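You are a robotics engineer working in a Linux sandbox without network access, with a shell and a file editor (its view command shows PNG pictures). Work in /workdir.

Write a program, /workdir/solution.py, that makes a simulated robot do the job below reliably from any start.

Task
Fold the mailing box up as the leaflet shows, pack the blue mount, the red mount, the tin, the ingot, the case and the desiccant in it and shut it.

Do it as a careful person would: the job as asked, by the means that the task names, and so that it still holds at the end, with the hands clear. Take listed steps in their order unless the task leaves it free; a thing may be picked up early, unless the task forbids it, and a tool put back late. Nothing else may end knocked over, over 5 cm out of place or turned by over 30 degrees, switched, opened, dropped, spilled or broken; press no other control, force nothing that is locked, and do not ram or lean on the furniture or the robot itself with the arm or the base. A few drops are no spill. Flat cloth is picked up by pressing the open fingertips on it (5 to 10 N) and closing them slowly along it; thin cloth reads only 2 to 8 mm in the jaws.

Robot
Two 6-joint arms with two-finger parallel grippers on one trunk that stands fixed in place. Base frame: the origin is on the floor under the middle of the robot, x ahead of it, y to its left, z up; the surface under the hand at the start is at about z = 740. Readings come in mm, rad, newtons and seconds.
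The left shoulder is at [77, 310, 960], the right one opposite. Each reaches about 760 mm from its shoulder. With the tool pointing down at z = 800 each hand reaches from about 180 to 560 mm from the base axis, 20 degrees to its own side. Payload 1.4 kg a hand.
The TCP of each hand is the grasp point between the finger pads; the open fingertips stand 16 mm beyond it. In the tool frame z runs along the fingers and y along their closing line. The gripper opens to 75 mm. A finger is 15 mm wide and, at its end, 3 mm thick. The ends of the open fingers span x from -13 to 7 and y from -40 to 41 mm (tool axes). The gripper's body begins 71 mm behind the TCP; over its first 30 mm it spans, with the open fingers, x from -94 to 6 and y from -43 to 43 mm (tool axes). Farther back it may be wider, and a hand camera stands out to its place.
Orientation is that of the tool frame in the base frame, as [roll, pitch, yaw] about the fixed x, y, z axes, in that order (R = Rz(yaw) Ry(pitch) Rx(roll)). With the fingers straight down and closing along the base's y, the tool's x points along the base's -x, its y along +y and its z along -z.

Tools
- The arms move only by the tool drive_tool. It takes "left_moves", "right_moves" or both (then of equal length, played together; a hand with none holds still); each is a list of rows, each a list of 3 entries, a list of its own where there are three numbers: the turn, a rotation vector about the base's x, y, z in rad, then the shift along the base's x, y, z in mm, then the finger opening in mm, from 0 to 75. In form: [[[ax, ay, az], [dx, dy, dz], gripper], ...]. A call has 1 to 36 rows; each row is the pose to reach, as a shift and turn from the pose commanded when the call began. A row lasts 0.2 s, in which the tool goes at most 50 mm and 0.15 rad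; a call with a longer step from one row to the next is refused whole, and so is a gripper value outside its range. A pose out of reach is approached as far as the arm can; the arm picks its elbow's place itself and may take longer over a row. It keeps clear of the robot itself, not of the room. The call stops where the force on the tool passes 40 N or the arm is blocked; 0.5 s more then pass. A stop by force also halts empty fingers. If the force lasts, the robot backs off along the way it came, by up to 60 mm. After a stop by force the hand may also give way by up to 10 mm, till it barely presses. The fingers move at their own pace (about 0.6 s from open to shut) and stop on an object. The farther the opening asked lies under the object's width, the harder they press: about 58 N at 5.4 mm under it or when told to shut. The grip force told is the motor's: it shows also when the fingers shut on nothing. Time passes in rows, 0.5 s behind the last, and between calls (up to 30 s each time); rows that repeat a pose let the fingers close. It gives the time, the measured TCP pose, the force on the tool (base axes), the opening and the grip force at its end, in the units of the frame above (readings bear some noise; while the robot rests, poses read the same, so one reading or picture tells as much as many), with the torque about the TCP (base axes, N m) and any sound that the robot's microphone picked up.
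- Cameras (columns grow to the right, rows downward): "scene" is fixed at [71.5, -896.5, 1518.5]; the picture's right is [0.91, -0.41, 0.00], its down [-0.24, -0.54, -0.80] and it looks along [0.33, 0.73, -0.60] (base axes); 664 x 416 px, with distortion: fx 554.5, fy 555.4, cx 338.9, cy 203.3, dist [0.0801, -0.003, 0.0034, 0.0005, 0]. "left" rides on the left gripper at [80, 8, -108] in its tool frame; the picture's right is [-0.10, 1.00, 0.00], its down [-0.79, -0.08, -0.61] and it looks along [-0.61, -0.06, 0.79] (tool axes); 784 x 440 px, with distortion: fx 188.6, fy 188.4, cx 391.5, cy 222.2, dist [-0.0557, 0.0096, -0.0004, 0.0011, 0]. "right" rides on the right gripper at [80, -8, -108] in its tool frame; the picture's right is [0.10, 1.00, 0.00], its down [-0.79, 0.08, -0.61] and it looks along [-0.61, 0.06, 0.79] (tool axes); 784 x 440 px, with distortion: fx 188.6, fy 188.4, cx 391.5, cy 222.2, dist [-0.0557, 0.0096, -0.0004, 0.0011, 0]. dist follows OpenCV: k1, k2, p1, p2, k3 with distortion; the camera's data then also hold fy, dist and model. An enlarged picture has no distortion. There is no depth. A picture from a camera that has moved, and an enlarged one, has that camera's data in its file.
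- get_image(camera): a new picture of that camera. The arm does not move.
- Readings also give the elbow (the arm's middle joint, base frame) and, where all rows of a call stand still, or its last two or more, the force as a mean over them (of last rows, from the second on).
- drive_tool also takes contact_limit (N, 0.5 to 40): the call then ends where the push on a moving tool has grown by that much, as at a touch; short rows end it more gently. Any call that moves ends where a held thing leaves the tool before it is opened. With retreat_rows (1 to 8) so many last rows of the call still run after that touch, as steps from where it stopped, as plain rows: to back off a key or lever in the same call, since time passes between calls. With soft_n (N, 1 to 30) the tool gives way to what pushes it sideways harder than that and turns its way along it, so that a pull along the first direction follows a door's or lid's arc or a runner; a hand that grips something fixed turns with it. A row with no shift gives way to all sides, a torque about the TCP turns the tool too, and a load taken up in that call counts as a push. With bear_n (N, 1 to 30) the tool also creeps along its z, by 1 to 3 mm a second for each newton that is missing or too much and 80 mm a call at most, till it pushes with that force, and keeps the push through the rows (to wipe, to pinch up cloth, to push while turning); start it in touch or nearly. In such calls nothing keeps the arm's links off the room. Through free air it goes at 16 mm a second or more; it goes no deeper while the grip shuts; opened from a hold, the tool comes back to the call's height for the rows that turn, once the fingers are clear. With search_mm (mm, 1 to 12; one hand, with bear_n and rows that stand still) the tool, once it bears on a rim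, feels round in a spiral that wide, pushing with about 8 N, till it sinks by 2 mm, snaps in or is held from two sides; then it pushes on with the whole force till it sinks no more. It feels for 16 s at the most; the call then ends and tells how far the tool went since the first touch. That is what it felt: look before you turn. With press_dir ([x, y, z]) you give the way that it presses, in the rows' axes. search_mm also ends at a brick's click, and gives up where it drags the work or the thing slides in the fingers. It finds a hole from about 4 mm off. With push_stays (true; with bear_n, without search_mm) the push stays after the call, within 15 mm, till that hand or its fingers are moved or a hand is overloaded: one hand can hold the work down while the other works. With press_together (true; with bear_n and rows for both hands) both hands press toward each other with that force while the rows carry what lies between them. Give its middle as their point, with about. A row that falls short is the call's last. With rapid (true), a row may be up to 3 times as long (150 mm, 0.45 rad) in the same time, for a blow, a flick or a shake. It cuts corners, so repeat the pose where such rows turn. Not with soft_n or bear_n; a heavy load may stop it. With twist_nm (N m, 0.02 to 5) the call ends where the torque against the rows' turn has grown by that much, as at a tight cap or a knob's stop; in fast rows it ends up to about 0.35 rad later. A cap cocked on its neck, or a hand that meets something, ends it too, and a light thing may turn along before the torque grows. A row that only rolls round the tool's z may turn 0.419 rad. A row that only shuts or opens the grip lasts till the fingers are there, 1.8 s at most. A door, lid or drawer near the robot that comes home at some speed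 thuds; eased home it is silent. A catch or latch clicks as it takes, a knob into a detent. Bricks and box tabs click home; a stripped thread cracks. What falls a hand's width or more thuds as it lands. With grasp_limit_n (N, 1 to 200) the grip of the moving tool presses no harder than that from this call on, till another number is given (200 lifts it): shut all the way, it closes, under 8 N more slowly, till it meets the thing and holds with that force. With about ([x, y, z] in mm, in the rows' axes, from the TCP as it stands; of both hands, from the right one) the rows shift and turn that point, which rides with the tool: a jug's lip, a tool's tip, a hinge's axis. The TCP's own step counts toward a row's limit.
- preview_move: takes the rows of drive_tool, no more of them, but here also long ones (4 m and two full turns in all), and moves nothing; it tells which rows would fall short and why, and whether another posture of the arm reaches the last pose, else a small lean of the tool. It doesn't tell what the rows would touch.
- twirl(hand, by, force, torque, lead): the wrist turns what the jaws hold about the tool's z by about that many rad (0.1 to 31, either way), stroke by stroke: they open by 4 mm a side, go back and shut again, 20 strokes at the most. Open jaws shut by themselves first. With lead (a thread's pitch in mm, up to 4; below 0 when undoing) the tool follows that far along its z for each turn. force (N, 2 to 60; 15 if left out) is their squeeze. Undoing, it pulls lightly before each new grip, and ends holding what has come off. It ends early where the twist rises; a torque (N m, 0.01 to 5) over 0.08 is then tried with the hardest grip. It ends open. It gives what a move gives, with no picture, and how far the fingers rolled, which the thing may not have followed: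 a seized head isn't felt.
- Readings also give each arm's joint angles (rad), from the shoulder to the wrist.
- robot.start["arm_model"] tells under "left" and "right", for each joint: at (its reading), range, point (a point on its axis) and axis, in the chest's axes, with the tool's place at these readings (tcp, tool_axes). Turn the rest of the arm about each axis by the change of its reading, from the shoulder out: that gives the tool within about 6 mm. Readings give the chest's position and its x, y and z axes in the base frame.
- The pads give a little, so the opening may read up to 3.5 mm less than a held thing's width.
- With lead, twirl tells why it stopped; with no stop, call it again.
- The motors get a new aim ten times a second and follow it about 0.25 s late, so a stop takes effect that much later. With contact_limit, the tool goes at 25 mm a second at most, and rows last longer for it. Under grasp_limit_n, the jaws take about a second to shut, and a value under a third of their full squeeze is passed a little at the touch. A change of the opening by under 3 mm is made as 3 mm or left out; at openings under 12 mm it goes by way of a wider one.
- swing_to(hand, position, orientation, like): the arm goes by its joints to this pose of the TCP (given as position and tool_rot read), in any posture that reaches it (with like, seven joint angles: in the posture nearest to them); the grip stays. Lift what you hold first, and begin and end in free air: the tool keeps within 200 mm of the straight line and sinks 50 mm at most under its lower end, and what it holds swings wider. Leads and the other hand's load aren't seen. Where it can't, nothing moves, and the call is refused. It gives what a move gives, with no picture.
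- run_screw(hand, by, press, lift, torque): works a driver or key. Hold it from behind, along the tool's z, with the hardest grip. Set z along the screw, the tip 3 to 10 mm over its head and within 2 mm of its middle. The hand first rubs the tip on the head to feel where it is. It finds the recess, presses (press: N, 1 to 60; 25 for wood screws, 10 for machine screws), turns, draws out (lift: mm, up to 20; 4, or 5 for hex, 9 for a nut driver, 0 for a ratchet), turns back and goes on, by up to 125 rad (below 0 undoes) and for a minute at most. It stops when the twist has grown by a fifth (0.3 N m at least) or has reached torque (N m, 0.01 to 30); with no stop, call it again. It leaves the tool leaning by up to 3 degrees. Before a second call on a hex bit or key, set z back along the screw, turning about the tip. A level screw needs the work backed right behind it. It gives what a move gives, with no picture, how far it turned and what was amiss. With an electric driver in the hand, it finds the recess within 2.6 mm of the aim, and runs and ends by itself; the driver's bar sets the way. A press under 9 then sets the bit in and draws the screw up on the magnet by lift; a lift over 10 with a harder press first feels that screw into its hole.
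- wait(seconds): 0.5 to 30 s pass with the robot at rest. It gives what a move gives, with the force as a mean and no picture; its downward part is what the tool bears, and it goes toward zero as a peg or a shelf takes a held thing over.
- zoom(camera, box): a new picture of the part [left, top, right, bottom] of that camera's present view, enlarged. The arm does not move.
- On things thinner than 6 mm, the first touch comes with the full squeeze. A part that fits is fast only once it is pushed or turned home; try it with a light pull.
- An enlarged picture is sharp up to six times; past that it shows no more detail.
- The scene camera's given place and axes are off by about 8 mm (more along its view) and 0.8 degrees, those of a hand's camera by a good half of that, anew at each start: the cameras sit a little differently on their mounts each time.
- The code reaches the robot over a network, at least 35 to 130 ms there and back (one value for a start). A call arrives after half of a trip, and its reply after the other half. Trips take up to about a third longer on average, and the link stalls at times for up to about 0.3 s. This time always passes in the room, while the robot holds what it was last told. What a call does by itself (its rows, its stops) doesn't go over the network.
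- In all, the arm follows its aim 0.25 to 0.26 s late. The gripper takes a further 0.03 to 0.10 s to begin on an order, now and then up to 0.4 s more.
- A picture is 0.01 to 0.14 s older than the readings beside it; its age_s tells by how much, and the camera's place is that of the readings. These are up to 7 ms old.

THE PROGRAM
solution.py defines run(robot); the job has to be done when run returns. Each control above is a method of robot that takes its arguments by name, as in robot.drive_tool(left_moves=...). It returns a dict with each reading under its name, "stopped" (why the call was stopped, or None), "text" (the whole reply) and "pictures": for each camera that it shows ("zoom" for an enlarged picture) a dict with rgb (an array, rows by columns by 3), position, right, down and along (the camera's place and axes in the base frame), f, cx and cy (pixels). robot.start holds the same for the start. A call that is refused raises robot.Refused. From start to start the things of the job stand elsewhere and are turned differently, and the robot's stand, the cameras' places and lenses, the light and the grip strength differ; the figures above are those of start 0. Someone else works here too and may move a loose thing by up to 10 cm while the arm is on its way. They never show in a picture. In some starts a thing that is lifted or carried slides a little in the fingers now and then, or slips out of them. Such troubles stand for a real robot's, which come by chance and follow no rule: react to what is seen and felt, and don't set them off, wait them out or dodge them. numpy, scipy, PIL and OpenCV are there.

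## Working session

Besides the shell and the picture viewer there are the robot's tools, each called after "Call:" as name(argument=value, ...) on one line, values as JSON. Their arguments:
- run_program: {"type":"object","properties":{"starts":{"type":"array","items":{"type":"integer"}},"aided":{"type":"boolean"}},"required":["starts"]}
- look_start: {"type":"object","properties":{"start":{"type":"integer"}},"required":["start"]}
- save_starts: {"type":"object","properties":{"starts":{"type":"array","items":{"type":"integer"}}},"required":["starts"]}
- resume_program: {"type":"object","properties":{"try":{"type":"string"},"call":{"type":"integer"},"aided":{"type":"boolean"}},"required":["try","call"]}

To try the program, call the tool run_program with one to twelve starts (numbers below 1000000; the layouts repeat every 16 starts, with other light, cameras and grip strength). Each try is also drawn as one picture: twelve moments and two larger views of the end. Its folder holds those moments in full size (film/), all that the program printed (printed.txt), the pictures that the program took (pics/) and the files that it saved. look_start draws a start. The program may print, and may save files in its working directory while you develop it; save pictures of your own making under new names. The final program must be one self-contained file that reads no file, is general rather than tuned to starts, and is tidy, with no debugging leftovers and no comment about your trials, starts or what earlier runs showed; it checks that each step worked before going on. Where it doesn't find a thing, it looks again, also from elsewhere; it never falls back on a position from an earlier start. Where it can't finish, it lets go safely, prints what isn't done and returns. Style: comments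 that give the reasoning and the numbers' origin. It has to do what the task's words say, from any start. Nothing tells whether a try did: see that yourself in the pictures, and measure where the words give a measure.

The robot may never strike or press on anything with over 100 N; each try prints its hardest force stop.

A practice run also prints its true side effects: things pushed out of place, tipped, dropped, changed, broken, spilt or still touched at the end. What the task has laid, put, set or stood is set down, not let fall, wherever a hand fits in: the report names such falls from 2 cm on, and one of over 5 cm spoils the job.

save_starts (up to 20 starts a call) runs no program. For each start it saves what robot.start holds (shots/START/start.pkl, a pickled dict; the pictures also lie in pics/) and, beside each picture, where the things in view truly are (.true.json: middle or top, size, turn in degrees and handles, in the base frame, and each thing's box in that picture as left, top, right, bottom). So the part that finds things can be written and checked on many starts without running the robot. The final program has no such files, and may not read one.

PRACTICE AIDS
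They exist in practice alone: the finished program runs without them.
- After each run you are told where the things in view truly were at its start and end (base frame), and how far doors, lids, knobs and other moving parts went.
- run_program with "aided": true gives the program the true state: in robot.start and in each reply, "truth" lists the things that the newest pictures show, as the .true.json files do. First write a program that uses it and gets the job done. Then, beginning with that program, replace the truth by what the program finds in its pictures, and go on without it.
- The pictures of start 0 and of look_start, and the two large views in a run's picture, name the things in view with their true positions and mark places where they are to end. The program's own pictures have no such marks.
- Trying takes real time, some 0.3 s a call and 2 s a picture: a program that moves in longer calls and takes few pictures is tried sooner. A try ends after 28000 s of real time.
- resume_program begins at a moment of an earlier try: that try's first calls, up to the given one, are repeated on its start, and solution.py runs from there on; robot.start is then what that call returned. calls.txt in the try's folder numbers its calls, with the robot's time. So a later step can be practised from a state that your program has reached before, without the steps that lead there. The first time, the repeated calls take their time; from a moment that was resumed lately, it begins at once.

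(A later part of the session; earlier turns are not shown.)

```bash
cd /workdir && cat src/c_sight.py src/d_things.py
```

```text
# ---------------------------------------------------------------- seeing

def grid(xs, ys, z):
    return np.stack(np.meshgrid(xs, ys, [z], indexing='ij'), -1)[:, :, 0]


class View:
    """A picture with the pose of its camera."""

    def __init__(self, picture, pose):
        self.pose = pose
        self.focal = np.array([picture['f'], picture.get('fy', picture['f'])])
        self.centre = np.array([picture['cx'], picture['cy']])
        self.lens = picture.get('dist', np.zeros(5))
        self.rgb = cv2.GaussianBlur(picture['rgb'].astype(np.float32), (0, 0), 0.7)
        red, green, blue = np.moveaxis(self.rgb, 2, 0)
        # The light's colour differs, so the wood sets the scale: of what is seen of the table's
        # middle, it is the part with the least blue.
        colours = self.sample(self.rgb, grid(np.arange(340, 560, 5), np.arange(-270, 520, 5), TABLE))
        colours = colours[colours[..., 0] > 45]
        self.wood = np.array([150.0, 113, 82])
        if len(colours) > 200:
            blueness = colours[:, 2] / colours[:, 0]
            self.wood = np.median(colours[blueness < 1.22 * np.percentile(blueness, 12)], 0)
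        # Paleness is 0 on wood and on cut edges, and about 1 on well lit card.
        self.pale = (blue - self.wood[2] / self.wood[0] * red) / (0.45 * self.wood[0])
        # The hands are dark and grey; edges near them don't count.
        dark = ((self.rgb.max(2) < 0.48 * self.wood[0]) & (self.pale > 0.3 * red / self.wood[0])
                & (np.maximum(green, blue) < 1.4 * red + 6)).astype(np.uint8)
        self.dark = cv2.dilate(cv2.morphologyEx(dark, cv2.MORPH_OPEN, np.ones((5, 5))), np.ones((7, 7)))
        # 1 where it looks like card, -1 where like wood, else 0.
        self.card = np.clip(self.pale / (red + 8) * self.wood[0] * 4 - 1.2, -1, 1) * (self.dark == 0)

    def project(self, points):
        """Pixels of points, and whether they are in the picture."""
        local = (points - self.pose[:3, 3]) @ self.pose[:3, :3]
        depth = np.maximum(local[..., 2], 1.0)
        x, y = local[..., 0] / depth, local[..., 1] / depth
        k1, k2, p1, p2, k3 = self.lens
        r2 = np.minimum(x * x + y * y, 25)
        gain = 1 + r2 * (k1 + r2 * (k2 + r2 * k3))
        pixels = self.centre + self.focal * np.stack([x * gain + 2 * p1 * x * y + p2 * (r2 + 2 * x * x),
                                                      y * gain + 2 * p2 * x * y + p1 * (r2 + 2 * y * y)], -1)
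        inside = (pixels > 3).all(-1) & (pixels < np.array(self.rgb.shape[1::-1]) - 4).all(-1)
        return pixels, inside & (local[..., 2] > 20) & (r2 < 5)

    def sample(self, image, points):
        """The values of an image at points of the room; 0 outside the picture."""
        pixels, inside = self.project(points)
        column, row = np.moveaxis(np.where(inside[..., None], pixels + 0.5, 0).astype(int), -1, 0)
        return (image[row, column].T * inside.T).T

    def plan(self, points):
        """The colours at a grid of points of the room, and where they can be seen."""
        pixels, inside = self.project(points)
        pixels = pixels.astype(np.float32)
        clear = cv2.remap(self.dark, pixels, None, cv2.INTER_NEAREST) == 0
        return cv2.remap(self.rgb, pixels, None, cv2.INTER_LINEAR), inside & clear

    def steps(self, points, out, along, reach):
        """Looks across each edge for the step from pale to brown, up to `reach` pixels off.

        Gives each edge's pixel and outward direction, the step's offset and height, and whether
        the place can be seen at all.
        """
        pixels, inside = self.project(points)
        way = self.project(points + along)[0] - pixels
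        across = unit(np.c_[way[:, 1], -way[:, 0]] + 1e-9)
        across *= np.sign(((self.project(points + out)[0] - pixels) * across).sum(1))[:, None]
        offsets = np.arange(-reach - 1.5, reach + 1.6, 0.5)
        line = (pixels[:, None] + offsets[:, None] * across[:, None]).astype(np.float32)
        pale = cv2.remap(self.pale, line[..., 0], line[..., 1], cv2.INTER_LINEAR, borderMode=cv2.BORDER_REPLICATE)
        clear = cv2.remap(self.dark, line[..., 0], line[..., 1], cv2.INTER_NEAREST)[:, 2:-2] == 0
        drop, offsets = (pale[:, :-4] - pale[:, 4:]) * clear, offsets[2:-2]
        best = 1 + (drop * (1 - 0.5 * (offsets / (reach + 1)) ** 2))[:, 1:-1].argmax(1)
        a, b, c = (drop[np.arange(len(best)), best + i] for i in (-1, 0, 1))
        peak = offsets[best] + 0.25 * np.clip((a - c) / np.minimum(a - 2 * b + c, -1e-6), -1, 1)
        return pixels, across, peak, b, inside & clear[:, len(offsets) // 2]


STEP = 0.1  # the least drop of paleness over two pixels that counts as an edge


def evidence(views, box, chosen=slice(None), reach=1.5):
    """How many rim points lie on an edge of the pictures, and how many should."""
    found = expected = 0
    for view in views:
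        points, out, along, _ = box.edges(view.pose[:3, 3], chosen)
        if len(points):
            *_, height, visible = view.steps(points, out, along, reach)
            found += np.clip(height[visible] / STEP - 0.5, 0, 1).sum()
            expected += visible.sum()
    return found, expected


def refine(views, box, doubt, camera_doubt, reaches, chosen=slice(None)):
    """Moves the box, its hinges and the cameras till the rim points lie on the pictures' edges.

    `doubt` is the standard deviation of x, y, yaw and each hinge, `camera_doubt` that of a
    camera's turn and shift. Gives the covariance of these and of each camera's six numbers.
    """
    first = 3 + len(HINGES)
    prior = np.r_[doubt, np.tile(np.repeat(camera_doubt, 3), len(views))] ** -2.0
    moved = np.zeros(len(prior))
    for reach in reaches:
        frames, rows, misses = box.frames()[1:], [np.zeros((0, len(prior)))], [[]]
        pivots = np.array([apply(M, PANELS[name].hinge) for M, name in zip(frames, HINGES)])
        axes = np.array([M[:3, :3] @ PANELS[name].axis for M, name in zip(frames, HINGES)])
        for i, view in enumerate(views):
            eye, R = view.pose[:3, 3], view.pose[:3, :3]
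            points, out, along, panel = box.edges(eye, chosen)
            if not len(points):
                continue
            pixels, across, offset, height, visible = view.steps(points, out, along, reach)
            # How many pixels an edge moves outward when its point moves by 1 mm along each axis.
            slope = np.column_stack([((view.project(points + 0.1 * axis)[0] - pixels) * across).sum(1) * 10
                                     for axis in (X, Y, Z)])
            J = np.zeros((len(points), len(prior)))
            J[:, :2] = slope[:, :2]
            J[:, 2] = np.radians((np.cross(Z, points - box.pose[:3, 3]) * slope).sum(1))
            swings = np.cross(axes, points[:, None] - pivots)
            J[:, 3:first] = np.radians((swings * slope[:, None]).sum(2)) * MOVED_BY[panel]
            J[:, first + 6 * i:first + 6 * i + 6] = -np.c_[np.radians(np.cross(points - eye, slope) @ R), slope @ R]
            rows.append(J[visible & (height > STEP)])
            misses.append(offset[visible & (height > STEP)])
        J, miss, step = np.vstack(rows), np.concatenate(misses), np.zeros(len(prior))
        # Neighbouring points err alike, so each counts as if it were good to 1 pixel only.
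        for scale in np.geomspace(reach, max(0.5, reach / 5), 5):
            weight = 1 / (1 + ((miss - J @ step) / scale) ** 2)
            knowledge = (J.T * weight) @ J + np.diag(prior)
            step = np.linalg.solve(knowledge, (J.T * weight) @ miss - prior * moved)
        moved += step
        box.pose = on_table(*(box.place + step[:3]))
        for name, change in zip(HINGES, step[3:first]):
            box.angles[name] = np.clip(box.angles[name] + change, *PANELS[name].span)
        for view, six in zip(views, step[first:].reshape(-1, 6)):
            view.pose = view.pose @ nudge(six)
    return np.linalg.inv(knowledge)


def search(views, box, reach, swing, mm, degrees, chosen=slice(None)):
    """Tries poses round the present one for that with most card inside its rim and wood outside."""
    shifts = np.array(list(itertools.product(np.arange(-reach, reach + 1, mm), repeat=2)))
    yaws = np.arange(-swing, swing + 0.1, degrees)
    score = np.zeros((len(yaws), len(shifts)))
    for view in views:
        eye = view.pose[:3, 3]
        points, out, _, _ = box.edges(eye, np.arange(len(RIM))[chosen][::3])
        sight = unit(points - eye)
        out = unit(out - sight * (out * sight).sum(1)[:, None])
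        free = np.isinf(box.hits(eye, points + 1.2 * mm * out).min(0))
        for sign in (-1, 1):
            spots = (points + sign * 1.2 * mm * out)[free]
            for i, yaw in enumerate(yaws):
                turned = apply(about(box.pose[:3, 3], turn(Z, yaw)), spots)
                score[i] -= sign * view.sample(view.card, turned + np.c_[shifts, 0 * shifts[:, 0]][:, None]).sum(1)
    i, j = np.unravel_index(score.argmax(), score.shape)
    box.pose = on_table(*(box.place + [*shifts[j], yaws[i]]))
# ---------------------------------------------------------------- the things on the table

def ramp(value, zero, one):
    return np.clip((value - zero) / (one - zero), 0, 1)


def likeness(view, rgb, colour):
    """How much pixels look like a colour, from 0 to 1.

    Colours are taken relative to the wood, which frees them of the light's. Glare and labels
    only draw a colour toward grey, so its hue round the grey point is what tells it.
    """
    red, green, blue = np.moveaxis(np.log((rgb + 6) / (view.wood + 6)), -1, 0)
    a, b = red - green, blue - green
    hue, strength = np.degrees(np.arctan2(b - 0.23, a + 0.23)), np.hypot(a + 0.23, b - 0.23)
    if colour == 'wood':
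        return ramp(np.hypot(a, b), 0.19, 0.12)
    if colour == 'silver':
        return ramp(strength, 0.19, 0.11) * ramp(green, -0.2, 0.1)
    if colour == 'copper':  # nearly the wood's hue, but redder; its sides are dark
        return ramp(a, 0.05, 0.12) * ramp(np.abs(hue + 37), 20, 15) * ramp(red, -0.45, -0.2)
    middle, width, least = {'blue': (115, 45, 0.15), 'green': (222, 32, 0.15), 'yellow': (283, 18, 0.45),
                            'red': (354, 15, 0.2)}[colour]
    return ramp(np.abs(wrap(hue - middle)), width, 0.7 * width) * ramp(strength, least, least + 0.12)


CELL = 3.0  # of the table's map, which covers what the hands can reach
MAP_X, MAP_Y = np.arange(100, 820, CELL), np.arange(-600, 620, CELL)


def chart(views, colour, height):
    """A map of a colour at a height over the table, and where any view shows it."""
    points = grid(MAP_X, MAP_Y, TABLE + height)
    total = weights = 1e-9
    for view in views:
        rgb, seen = view.plan(points)
        steep = unit(view.pose[:3, 3] - points)[..., 2]
        weight = seen * ramp(steep, 0.35, 0.9)  # flat views mix tops and sides
        total, weights = total + weight * likeness(view, rgb, colour), weights + weight
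    return np.where(weights > 0.05, total / weights, 0), weights > 0.05


def disc(radius):
    return cv2.getStructuringElement(cv2.MORPH_ELLIPSE, (2 * int(radius / CELL) + 1,) * 2)


class Item:
    """One of the things to pack. Its pose lies on its underside, x along its length."""

    def __init__(self, name, colour, size, slot):
        self.name, self.colour, self.slot = name, colour, slot
        self.length, self.width, self.height = size
        self.round = self.length == self.width
        self.pose = None
        self.packed = False

    def outline(self):
        """Points round the top and their outward directions."""
        if self.round:
            out = np.array([[cos(a), sin(a)] for a in range(0, 360, 10)])
            return out * self.length / 2, out
        half, spots = np.array([self.length, self.width]) / 2, np.linspace(-0.85, 0.85, 9)
        out = np.repeat([[1, 0], [0, 1], [-1, 0], [0, -1]], 9, axis=0)
        return (out + out[:, ::-1] * np.tile(spots, 4)[:, None]) * half, out

    def distance(self, points, pose=None):
        """How far points of the room are from the item."""
        local = apply(inv(self.pose if pose is None else pose), points)
        if self.round:
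            side = np.hypot(local[..., 0], local[..., 1]) - self.length / 2
        else:
            side = np.maximum(np.abs(local[..., 0]) - self.length / 2, np.abs(local[..., 1]) - self.width / 2)
        return np.maximum(side, local[..., 2] - self.height)

    def spots(self, views, allowed):
        """The three likeliest places on the map: patches of its colour with none of it round them."""
        image, seen = chart(views, self.colour, self.height)
        radius = (self.length + self.width) / 4

        def share(size):
            return [cv2.filter2D(layer.astype(np.float32), -1, disc(size)) for layer in (image, seen)]

        (inside, inside_seen), near, far = share(radius), share(radius + 7), share(radius + 19)
        score = (inside / np.maximum(inside_seen, 0.6 * disc(radius).sum())
                 - (far[0] - near[0]) / (far[1] - near[1] + 10)) * allowed
        for _ in range(3):
            i, j = np.unravel_index(score.argmax(), score.shape)
            if score[i, j] < 0.15:
                return
            yield MAP_X[i], MAP_Y[j]
            score[max(i - 12, 0):i + 13, max(j - 12, 0):j + 13] = 0

    def match(self, views, x, y, floor=0.0):
        """The pose near x, y at which the outline of the top lies best on edges, and how well."""
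        span, tries = np.arange(-50.0, 51), np.array(list(itertools.product(range(-12, 13), repeat=2)))
        yaws = [0] if self.round else np.arange(0, 180, 4)
        points, out = self.outline()
        score, count = np.zeros((2, len(yaws), len(tries)))
        for view in views:
            rgb, seen = view.plan(grid(x + span, y + span, TABLE + floor + self.height))
            if seen[25:-25, 25:-25].mean() < 0.6:
                continue
            colour, own = np.sqrt(rgb / view.wood), likeness(view, rgb, self.colour)
            for k, yaw in enumerate(yaws):
                inner, outer = (tuple(np.moveaxis(np.rint((points + d * out) @ turn(Z, yaw)[:2, :2].T)
                                                  .astype(int) + tries[:, None] + 50, -1, 0)) for d in (-2.5, 2.5))
                contrast = np.tanh(np.linalg.norm(colour[inner] - colour[outer], axis=-1) / 0.2)
                valid = seen[inner] & seen[outer]
                score[k] += (valid * contrast * (0.5 + 0.5 * own[inner])).sum(1)
                count[k] += valid.sum(1)
        score /= np.maximum(count, max(0.8 * count.max(), 30))
        k, j = np.unravel_index(score.argmax(), score.shape)
        return shift(0, 0, floor) @ on_table(*(tries[j] + [x, y]), yaws[k]), score[k, j]

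    def find(self, views, allowed):
        """Takes the pose from the views, if they show the item."""
        for x, y in self.spots(views, allowed):
            pose, quality = self.match(views, x, y)
            if quality > 0.5:
                self.pose = pose
                return True
        return False


def make_items():
    """In the order of packing: colour, size, and the slot's u, v and turn in the box."""
    return [Item('blue mount', 'blue', (40, 40, 18), (52, 44, 0)),
            Item('red mount', 'red', (40, 40, 18), (0, 44, 0)),
            Item('tin', 'silver', (48, 48, 20), (-52, 42, 0)),
            Item('ingot', 'copper', (50, 28, 17), (52, -26, 90)),
            Item('case', 'green', (56, 36, 19), (3, -24, 90)),
            Item('desiccant', 'yellow', (38, 38, 22), (-50, -28, 0))]
```

```bash
cd /workdir && cat src/e_job.py src/f_carry.py
```

```text
# ---------------------------------------------------------------- what the robot knows

# Fingertip x, y and height over the table, camera side, lean and lean side. The poses turn all
# joints widely, keep the blank in view and stay clear of the leaflet and of the robot itself.
GAUGING = {
    'left': [(370, 170, 200, 180, 0, 0), (310, 320, 80, 250, 50, 60), (290, 310, 90, 250, 45, 60),
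             (360, 160, 160, 90, 40, 240), (380, 140, 180, 80, 40, 240), (440, 390, 90, 140, 50, 150),
             (360, 260, 90, 120, 50, 120), (440, 410, 160, 160, 45, 120), (310, 300, 180, 220, 50, 150),
             (370, 120, 80, 230, 35, 210), (440, 50, 80, 250, 50, 210), (380, 30, 160, 200, 0, 120)],
    'right': [(320, 50, 160, 160, 25, 150), (320, 60, 170, 220, 40, 180), (440, 50, 170, 210, 25, 180),
              (400, -20, 160, 270, 45, 300), (320, -50, 120, 270, 50, 300), (350, -70, 90, 240, 50, 240),
              (400, -80, 90, 170, 55, 240), (390, -10, 90, 110, 50, 270), (300, 60, 140, 130, 45, 240),
              (360, -100, 100, 120, 45, 300), (310, -100, 90, 150, 45, 330)]}
RESTS = {'left': (330, 450, 210, 190, 0, 0), 'right': (330, -300, 210, 180, 0, 0)}
FINGER_ENDS = np.array([[4.6, -39.6, 16], [4.6, 39.6, 16]])  # the corners that a hand's camera sees topmost


def stance(x, y, height, *orientation):
    return put(upright(*orientation), (x, y, TABLE + height))


class Job:
    """The robot and what it has seen."""

    def __init__(self, robot):
        self.rig = Rig(robot)
        self.left, self.right = self.rig.left, self.rig.right
        self.box = Box(on_table(420, 170))  # the middle of the search for it
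        self.items = make_items()
        self.table = None  # the table's top on the map
        self.far = self.leaflet_end = None  # x of the leaflet's foot, and y of its right end
        self.forks = 0  # counts them, so that no two in a row are alike
        self.offset = 0.0  # along x, of all places at which the box is worked on

    def view(self, arm, pose=None):
        if pose is not None:
            self.travel(arm, pose)
            self.rig.wait(0.5)
        return View(self.rig.call('get_image', camera=arm.name)['pictures'][arm.name], arm.eye())

    def lifted(self, pose):
        """A pose of the base frame, raised if need be till the fingertips clear the box."""
        return shift(0, 0, max(0, self.box.corners()[:, 2].max() + 28 - apply(pose, TIP)[2])) @ pose

    def rise(self, arm):
        here = arm.pose(arm.aim)
        if gap(here, self.lifted(here))[0] > 8:
            self.rig.move(arm, inv(self.rig.frame) @ self.lifted(here), slack=70)

    def travel(self, arm, pose, opening=None):
        """Goes over the box to a pose of the base frame."""
        self.rise(arm)
        if arm.unsure:
            with contextlib.suppress(Failed):
                self.rig.recover(arm)
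        self.rig.swing(arm, self.lifted(pose), opening)
        if gap(pose, self.lifted(pose))[0] > 1:
            self.rig.move(arm, inv(self.rig.frame) @ pose, mm=22)

    def approach(self, arm, pose, opening):
        self.travel(arm, self.rig.frame @ pose, opening)

    def let_go(self):
        """Frees whatever the hands hold or press, and draws them back along the fingers and up."""
        for arm in (self.right, self.left):
            if apply(arm.pose(), TIP)[2] < self.box.corners()[:, 2].max() + 20:
                with contextlib.suppress(Failed):
                    self.rig.move(arm, self.rig.where(arm), mm=15)
                    self.rig.grip(arm, min(arm.width + 16, 75), grasp_limit_n=200)
                    self.rig.move(arm, self.rig.where(arm) @ shift(0, 0, -45), mm=15)
                with contextlib.suppress(Failed):
                    self.rise(arm)

    def rest(self, arm):
        pose = stance(*RESTS[arm.name])
        if gap(arm.pose(), pose)[0] > 25:
            self.travel(arm, pose, 75)

    def spot(self, x, y, yaw=0.0):
        return on_table(x + self.offset, y, yaw)

    def settle(self, pose):
        self.box.pose = self.rig.frame = pose

    def look(self, *hinges, arm=None):
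        """Measures the box anew. The named hinges may have moved far since it was last seen.

        In one view two angles of a panel can look alike, so each is seen from over both sides.
        """
        views, arm = [], arm or self.left
        spots = [(-70, 20, 0, 0), (125, 20, 0, 13)]  # u, v, the camera's turn and the lean
        if arm is self.right:
            spots = [(-70, -10, 160, 10), (50, -10, 160, 15)]
        elif any('back wall' in lineage(name) for name in hinges):
            spots += [(-40, 170, 80, 0), (125, 250, 0, 13)]
        for dv, side in ((0, 90), (-60, 130), (50, 110)):
            side += np.clip(self.box.place[2], -30, 30)
            try:
                self.rest(self.right if arm is self.left else self.left)
                for u, v, more, lean in spots:
                    x, y, _ = apply(self.box.pose, (u, v + dv, 0))
                    x, back = np.clip(x, 310, min(self.far - 75, 505)), 160 if arm is self.left else 240
                    views.append(self.view(arm, self.lifted(stance(x, y, 125, side + more, lean, back))))
            except Failed:
                self.let_go()
                continue
            if track(views, self.box, hinges):
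                self.settle(self.box.pose)
                return views
        raise Failed('the box is not to be made out')


def scan(views, box, name):
    """Sets a hinge to the angle at which the views show most of the edges that they should."""
    def score(angle):
        box.angles[name] = angle
        found, seen = evidence(views, box, reach=2)
        return found - 0.5 * seen - 0.05 * abs(angle - expected)

    panel, expected = PANELS[name], box.angles[name]
    lever = ((RIM[MOVED_BY[RIM_PANEL, HINGES.index(name)]] - panel.hinge) @ panel.out).max()
    merit, box.angles[name] = max((score(angle), angle) for angle in np.arange(*panel.span, np.degrees(2.8 / lever)))
    return merit


def track(views, box, hinges):
    """Fits the box to the views, and tells whether they bear the result out."""
    poses, named = [view.pose for view in views], np.isin(HINGES, hinges)
    steady = ~MOVED_BY[RIM_PANEL][:, named].any(1)
    for ranges in ((36, 8, 4, 2), (120, 42, 10, 6)):
        trial = Box(box.pose, box.angles)
        for view, pose in zip(views, poses):
            view.pose = pose
        search(views, trial, *ranges, steady)
        refine(views, trial, np.r_[20, 20, 10, np.full(len(HINGES), 0.01)], (0.01, 0.01), (10, 7, 5, 3), steady)
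        for name in hinges:
            scan(views, trial, name)
        refine(views, trial, np.r_[20, 20, 10, np.where(named, 10, 0.7)], (0.15, 0.8), (4, 3, 2, 2))
        found, seen = evidence(views, trial)
        if found > 80 and found > 0.75 * seen:
            box.pose, box.angles = trial.pose, trial.angles
            return True
    return False


def finger_pixels(views, mount):
    """Where the ends of the open fingers are in a hand's pictures."""
    bright = np.percentile([view.rgb[150:270, :, 0] for view in views], 75, axis=0).astype(np.float32)
    views[0].pose, pixels = mount, []
    for column, row in views[0].project(FINGER_ENDS)[0].astype(int):
        patch = cv2.resize(bright[row - 172:row - 128, column - 22:column + 22], None, fx=4, fy=4)
        rows, columns = np.nonzero(patch <= (np.percentile(patch, 3) + np.median(patch[:30])) / 2)
        top = np.array([columns[rows < rows.min() + 8].mean(), rows.min()])
        pixels.append((top + 0.5) / 4 - 22.5 + (column, row))
    return np.array(pixels)


def fit_arm(arm, box, sightings, box_doubt, rounds, fingers=None):
    """Fits the arm's errors to camera poses measured against the blank; gives each one's miss."""
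    def misses(x):
        blank = on_table(*x[22:])
        rows = [white @ nudge_of(inv(blank @ pose) @ arm.eye(q, x[:22])) for q, pose, white, _ in sightings]
        if fingers is not None:
            view = sightings[0][3]
            view.pose = arm.mount @ nudge(x[16:22])
            rows.append(np.r_[(view.project(FINGER_ENDS)[0] - fingers).ravel() / 0.6, 0, 0])
        return np.array(rows)

    x, usual = np.r_[arm.errors, box.place], np.r_[USUAL_ERRORS, box.place]
    prior = np.r_[ERROR_SPREAD, [box_doubt] * 3] ** -2.0
    for _ in range(rounds):
        miss, step = misses(x), np.zeros(25)
        J = np.stack([(misses(x + 0.01 * e) - miss) * 100 for e in np.eye(25)], -1)
        for scale in (np.inf, 12, 6, 4):
            weight = 1 / (1 + ((miss + J @ step) ** 2).sum(1) / scale ** 2)
            step = -np.linalg.solve(np.einsum('n,nij,nik->jk', weight, J, J) + np.diag(prior),
                                    np.einsum('n,nij,ni->j', weight, J, miss) + prior * (x - usual))
        x = x + step
    arm.errors, box.pose = x[:22], on_table(*x[22:])
    return np.linalg.norm(misses(x), axis=1)[:len(sightings)]


def sight_blank(view, box, lost):
    """The camera's pose in the frame of the flat blank and its weighting, if the blank is seen."""
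    blank = Box(box.pose)
    search([view], blank, *((176, 180, 16, 7.5) if lost else (48, 10, 8, 2.5)))
    if lost:
        box.pose = blank.pose
    spread = refine([view], blank, np.full(3 + len(HINGES), 0.01), (5, 30), (24, 18, 12, 8, 5, 3, 2, 2))
    found, seen = evidence([view], blank)
    if found > 110 and found > 0.8 * seen:
        # The arm does not come to rest twice alike: that adds about 0.08 degrees and 0.5 mm.
        spread = 0.5 * spread[-6:, -6:] + np.diag(np.repeat([0.08, 0.5], 3) ** 2)
        return inv(blank.pose) @ view.pose, np.linalg.inv(np.linalg.cholesky(spread))
    return None


def gauge_arm(job, arm):
    """Measures an arm's errors against the flat blank. The left arm also fixes where that lies."""
    sightings, box_doubt = [], 50 if arm is job.left else 0.01
    for pose in GAUGING[arm.name]:
        view = job.view(arm, stance(*pose))
        seen = sight_blank(view, job.box, lost=arm is job.left and not sightings)
        if seen:
            sightings.append((arm.joints, *seen, view))
            fit_arm(arm, job.box, sightings, box_doubt, 1)
    job.rest(arm)
    if len(sightings) < 7:
        return None
    views = [sighting[3] for sighting in sightings]
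    good = fit_arm(arm, job.box, sightings, box_doubt, 2, finger_pixels(views, arm.mount)) < 7
    for q, _, _, view in sightings:
        view.pose = arm.eye(q)
    return views if good.sum() >= max(7, len(good) - 2) else None


def gauge(job):
    """Finds the blank, the errors of both arms, and how much room the table has."""
    job.rest(job.right)
    for _ in range(3):
        views = gauge_arm(job, job.left)
        more = views and gauge_arm(job, job.right)
        if more:
            measure_room(job, views + more)
            before = job.box.place
            job.look()
            if np.abs(job.box.place - before).max() < 7:  # else it was moved meanwhile
                return
    raise Failed('the blank was not seen well enough to gauge the arms')


def measure_room(job, views):
    """The table's near edge and the leaflet's foot bound the strip in which the box is folded."""
    wood, _ = chart(views, 'wood', 0)
    local = apply(inv(job.box.pose), grid(MAP_X, MAP_Y, TABLE))
    blank = np.any([panel.covers(local, 6) for panel in PANELS.values()], axis=0)
    strip = (MAP_Y > -200) & (MAP_Y < 450)
    top = cv2.medianBlur(((wood > 0.5) | blank).astype(np.uint8), 5)
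    top = cv2.morphologyEx(top, cv2.MORPH_CLOSE, disc(36))[:, strip] > 0  # closes over the things
    middle = np.searchsorted(MAP_X, 420)
    near = np.percentile(MAP_X[top.argmax(0)], 70)
    ends = np.where(top[middle:].all(0), MAP_X[-1], MAP_X[middle + top[middle:].argmin(0)])
    job.far = np.percentile(ends[MAP_Y[strip] > 50], 15)
    # The places are laid out for a strip that holds at least x from 335 to 545.
    job.offset = np.clip(max(near - 335, 0) + min(job.far - 545, 0), -40, 40)
    job.near = near
    job.leaflet_end = MAP_Y[strip][np.argmax(ends < job.far + 80)] - 15
# ---------------------------------------------------------------- moving the things

SURVEY = [(320, -400, 190, 100, 0, 0), (470, -400, 190, 100, 10, 180), (470, -220, 190, 260, 10, 190),
          (320, -220, 190, 260, 0, 0), (320, -20, 190, 270, 0, 0), (460, -20, 190, 270, 15, 215)]
GRIP_HEIGHT = 6.0  # of the fingertips over the underside of what they hold


def hand_points():
    """Points on the shut fingers and on the rest of the hand, and which way each moves on opening."""
    def block(low, high, step):
        return np.array(list(itertools.product(*[np.linspace(a, b, int((b - a) / step) + 2)
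                                                 for a, b in zip(low, high)])))

    one = np.vstack([block((np.interp(-z, [-16, 5, 35, 62], [-7, -22, -45, -88]), 0, z),
                           (6, np.interp(-z, [-16, -3, 3, 15, 30, 50], [3, 6, 8, 12, 18, 26]), z + 0.1), 12)[::2]
                     for z in np.linspace(16, -66, 12)])
    body = np.vstack([block((-96, -44, -95), (8, 44, -71), 22), block((72, -21, -135), (100, 21, -100), 22),
                      block((-74, -30, -200), (-14, 30, -110), 35)])
    return np.vstack([one, one * (1, -1, 1), body]), np.r_[np.ones(len(one)), -np.ones(len(one)), np.zeros(len(body))]


HAND, HAND_SIDE = hand_points()


def room(job, tool, opening, item):
    """How near the hand at this pose comes to anything but the item, in mm."""
    points = apply(tool, HAND + np.outer(HAND_SIDE, Y) * opening / 2)
    x, y, z = points.T
    gaps = [z[HAND[:, 2] < -25].min() - TABLE - 8, np.maximum(x - 190, z - 905)[z > 830].min(initial=99),
            np.maximum(job.far + 0.2 * (z - TABLE) - x, job.leaflet_end - y).min() - 15]
    gaps += [other.distance(points).min() for other in job.items if other is not item]
    for M, panel in zip(job.box.frames()[1:], list(PANELS.values())[1:]):
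        local = apply(inv(M), points)
        outside = (local[:, :2] @ panel.walls.T - panel.limits).max(1)
        gaps.append(np.maximum(outside, np.abs(local[:, 2] - CARD / 2) - CARD / 2).min())
    return min(gaps)


def survey(job):
    """Finds the six things and the table's top."""
    views = [job.view(job.right, stance(*pose)) for pose in SURVEY]
    wood, _ = chart(views, 'wood', 0)
    if job.table is None:
        top = cv2.morphologyEx((wood > 0.5).astype(np.uint8), cv2.MORPH_OPEN, disc(9))
        job.table = cv2.morphologyEx(top, cv2.MORPH_CLOSE, disc(70)) > 0
    missing = [item for item in reversed(sorted(job.items, key=lambda item: item.colour != 'silver'))
               if not item.packed and not item.find(views, possible(job, item))]
    if missing:
        views += [job.view(job.right, stance(x + 30, y + 70, 150, 180, lean, side))
                  for x, y, _, _, lean, side in SURVEY]
        for item in missing:
            if not item.find(views, possible(job, item)):
                raise Failed(f'the {item.name} is not to be found')


def possible(job, item):
    """Where on the map an item can be. Only the tin can be mixed up, with card and with labels."""
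    if item.colour != 'silver':
        return cv2.dilate(job.table.astype(np.uint8), disc(30)) > 0
    points = grid(MAP_X, MAP_Y, TABLE)
    local = apply(inv(job.box.pose), points)
    others = [other.distance(points) > 12 for other in job.items if other is not item and other.pose is not None]
    flat = [panel.covers(local, 10) for name, panel in PANELS.items()
            if all(abs(job.box.angles[link]) < 45 for link in lineage(name))]
    return job.table & np.all(others, axis=0) & ~np.any(flat, axis=0)


def holds(job, item, grasp, poses, opening):
    """Of the item's poses, that at which the right hand is best off: its merit and the pose."""
    arm, best = job.right, (-np.inf, None)
    for pose in poses:
        tool = pose @ grasp
        twist = abs(wrap(heading(tool[:3, 0] * (1, 1, 0)) - heading(arm.points[0] - tool[:3, 3])))
        merit = min(room(job, tool, opening, item), 9) - twist / 60 if twist < 115 else -np.inf
        if merit > best[0]:
            q, miss = arm.solve(tool)
            if max(miss, arm.solve(shift(0, 0, 65) @ tool, q)[1] - 4) < 1.5 and arm.margin(q) > 3:
                best = (merit, pose)
    return best


def alike(item, pose):
    return [pose @ rigid(turn(Z, angle)) for angle in range(0, 360, 15 if item.round else 180)]


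def plan_grasp(job, item, goals):
    """The best way to bring an item to one of the goals: merit, grasp, width, start and goal."""
    best = (-np.inf,)
    ways = [(0, item.width)] if item.round else [(0, item.width), (90, item.length)]
    for (across, width), lean in itertools.product(ways, (0, 10, 20, 30, 40, 48, -10, -20, -30, -40, -50)):
        if best[0] > 18 - abs(lean) / 8:
            continue
        grasp = put(upright(across, lean, across), (0, 0, GRIP_HEIGHT + 6 * sin(abs(lean))), (-2, 0, 14))
        first, start = holds(job, item, grasp, alike(item, item.pose), min(width + 20, 75))
        if first + 9 - abs(lean) / 8 > best[0]:
            second, goal = holds(job, item, grasp, goals, width + 8)
            merit = first + second - abs(lean) / 8 - 3 * max(0, 4 - min(first, second))
            if merit > best[0]:
                best = (merit, grasp, width, start, goal)
    return best


def spy(job, item, tool):
    """Looks for the item again from over a grasp, and tells whether it is still there."""
    before = item.pose
    views = [job.view(job.right, shift(0, 0, 75) @ tool @ shift(-25, 0, 0))]
    pose, quality = item.match(views, *before[:2, 3])
    if quality > 0.55 and np.linalg.norm(pose[:3, 3] - before[:3, 3]) < 8:
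        item.pose = pose
        return item.round or abs(wrap(heading(pose[:3, 0]) - heading(before[:3, 0]), 180)) < 13
    job.rig.swing(job.right, shift(0, 0, 130) @ tool)
    survey(job)
    if np.linalg.norm(item.pose[:3, 3] - before[:3, 3]) > 4:
        return False
    item.pose = before
    job.travel(job.right, shift(0, 0, 75) @ tool)
    return True


def transfer(job, item, goals):
    """Takes an item to one of the goals with the right hand, and tells whether it got there."""
    rig, arm = job.rig, job.right
    merit, *plan = plan_grasp(job, item, goals)
    if not plan:
        raise Failed(f'the {item.name} is out of reach')
    grasp, width, start, goal = plan
    rig.grip(arm, 75, 0)
    if not spy(job, item, start @ grasp):
        return False
    start = min(alike(item, item.pose), key=lambda pose: gap(pose, start)[1])
    frame, rig.frame = rig.frame, np.eye(4)
    take, leave = start @ grasp, goal @ grasp
    try:
        rig.move(arm, shift(0, 0, 35) @ take, min(width + 20, 75))
        rig.move(arm, take, mm=12)
        rig.grip(arm, 0, 3, grasp_limit_n=30)
        if abs(arm.width - width) > 6:
            raise Failed(f'the {item.name} is not in the fingers')
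        # It is carried low, so that it would not fall far; it is only raised to pass the box.
        walls = job.box.corners()[:, 2].max() > TABLE + 20
        height = 62 if walls and start[1, 3] > job.box.pose[1, 3] - 160 else 34
        rig.move(arm, shift(0, 0, height) @ take, mm=15)
        if walls and goal[1, 3] > job.box.pose[1, 3] - 90:
            ahead = shift(0, job.box.pose[1, 3] - 140 - goal[1, 3], 0) @ leave
            rig.swing(arm, shift(0, 0, height) @ ahead)
            rig.move(arm, [shift(0, 0, 61) @ ahead, shift(0, 0, 59) @ leave], mm=25)
        else:
            rig.swing(arm, shift(0, 0, height) @ leave)
        rig.move(arm, shift(0, 0, 26) @ leave, mm=20)
        rig.steer(arm, shift(0, 0, 24) @ leave)
        rig.move(arm, shift(0, 0, -2) @ leave, mm=10)
        done = abs(arm.width - width) < 6
        item.pose = goal
    except Failed:
        done = False
    rig.grip(arm, min(width + (8 if done else 20), 75), 1, grasp_limit_n=200)
    rig.move(arm, shift(0, 0, max(0, TABLE + 85 - rig.tip(arm)[2])) @ arm.pose(), mm=25, slack=70)
    rig.frame = frame
    return done


def in_the_way(job, points, sweep):
    """Whether things at these points would be met by the blank or by the hands that fold it."""
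    x, y = points[..., 0] - job.offset, points[..., 1]
    met = (y > -140) & (x > 250) & (x < 555)
    for pose in sweep:
        local = apply(inv(pose), points)
        met |= (np.abs(local[..., 0]) < 180) & (local[..., 1] > -175) | (np.abs(local[..., 0]) < 130) & (local[..., 1] > -225)
    return met


def parking(job, item, barred):
    """Free places for an item, the handiest first."""
    points = grid(MAP_X, MAP_Y, TABLE)
    edge = cv2.distanceTransform(job.table.astype(np.uint8), cv2.DIST_L2, 5) * CELL
    space = np.min([other.distance(points) for other in job.items if other is not item], axis=0)
    reach = np.linalg.norm((points - job.right.points[0])[..., :2], axis=-1)
    cost = (np.maximum(reach - 440, 0) + 3 * np.maximum(260 - reach, 0) + 6 * np.maximum(70 - space, 0)
            + 0.15 * np.linalg.norm(points - item.pose[:3, 3], axis=-1) + 3 * np.maximum(60 - edge, 0))
    cost[barred | (edge < 40) | (space < 42) | (points[..., 0] < 270)] = np.inf
    for _ in range(4):
        i, j = np.unravel_index(cost.argmin(), cost.shape)
        if np.isfinite(cost[i, j]):
            facing = heading(points[i, j] - job.right.points[0])
            yield alike(item, on_table(MAP_X[i], MAP_Y[j], facing)) + alike(item, on_table(MAP_X[i], MAP_Y[j], facing + 90)) * (not item.round)
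        cost[max(i - 10, 0):i + 11, max(j - 10, 0):j + 11] = np.inf


def clear_way(job):
    """Sets aside what lies where the box is to be folded."""
    job.rest(job.left)
    survey(job)
    drawn = shift(*lack(job)) @ job.box.pose
    sweep = [between(drawn, job.spot(370, 187), t, np.zeros(3)) for t in np.linspace(0, 1, 6)]
    sweep += [job.box.pose, job.spot(385, 160, 27)]
    barred = cv2.dilate(in_the_way(job, grid(MAP_X, MAP_Y, TABLE), sweep).astype(np.uint8), disc(12)) > 0
    for _ in range(16):
        blocking = [item for item in job.items if in_the_way(job, item.pose[:3, 3], sweep)]
        if not blocking:
            job.rest(job.right)
            return
        choices = [(plan_grasp(job, item, goals)[0], item, goals) for item in blocking
                   for goals in itertools.islice(parking(job, item, barred), 2)]
        if not choices:
            break
        _, item, goals = max(choices, key=lambda choice: choice[0])
        if not transfer(job, item, goals):
            survey(job)
    raise Failed('no room could be made for folding')
```

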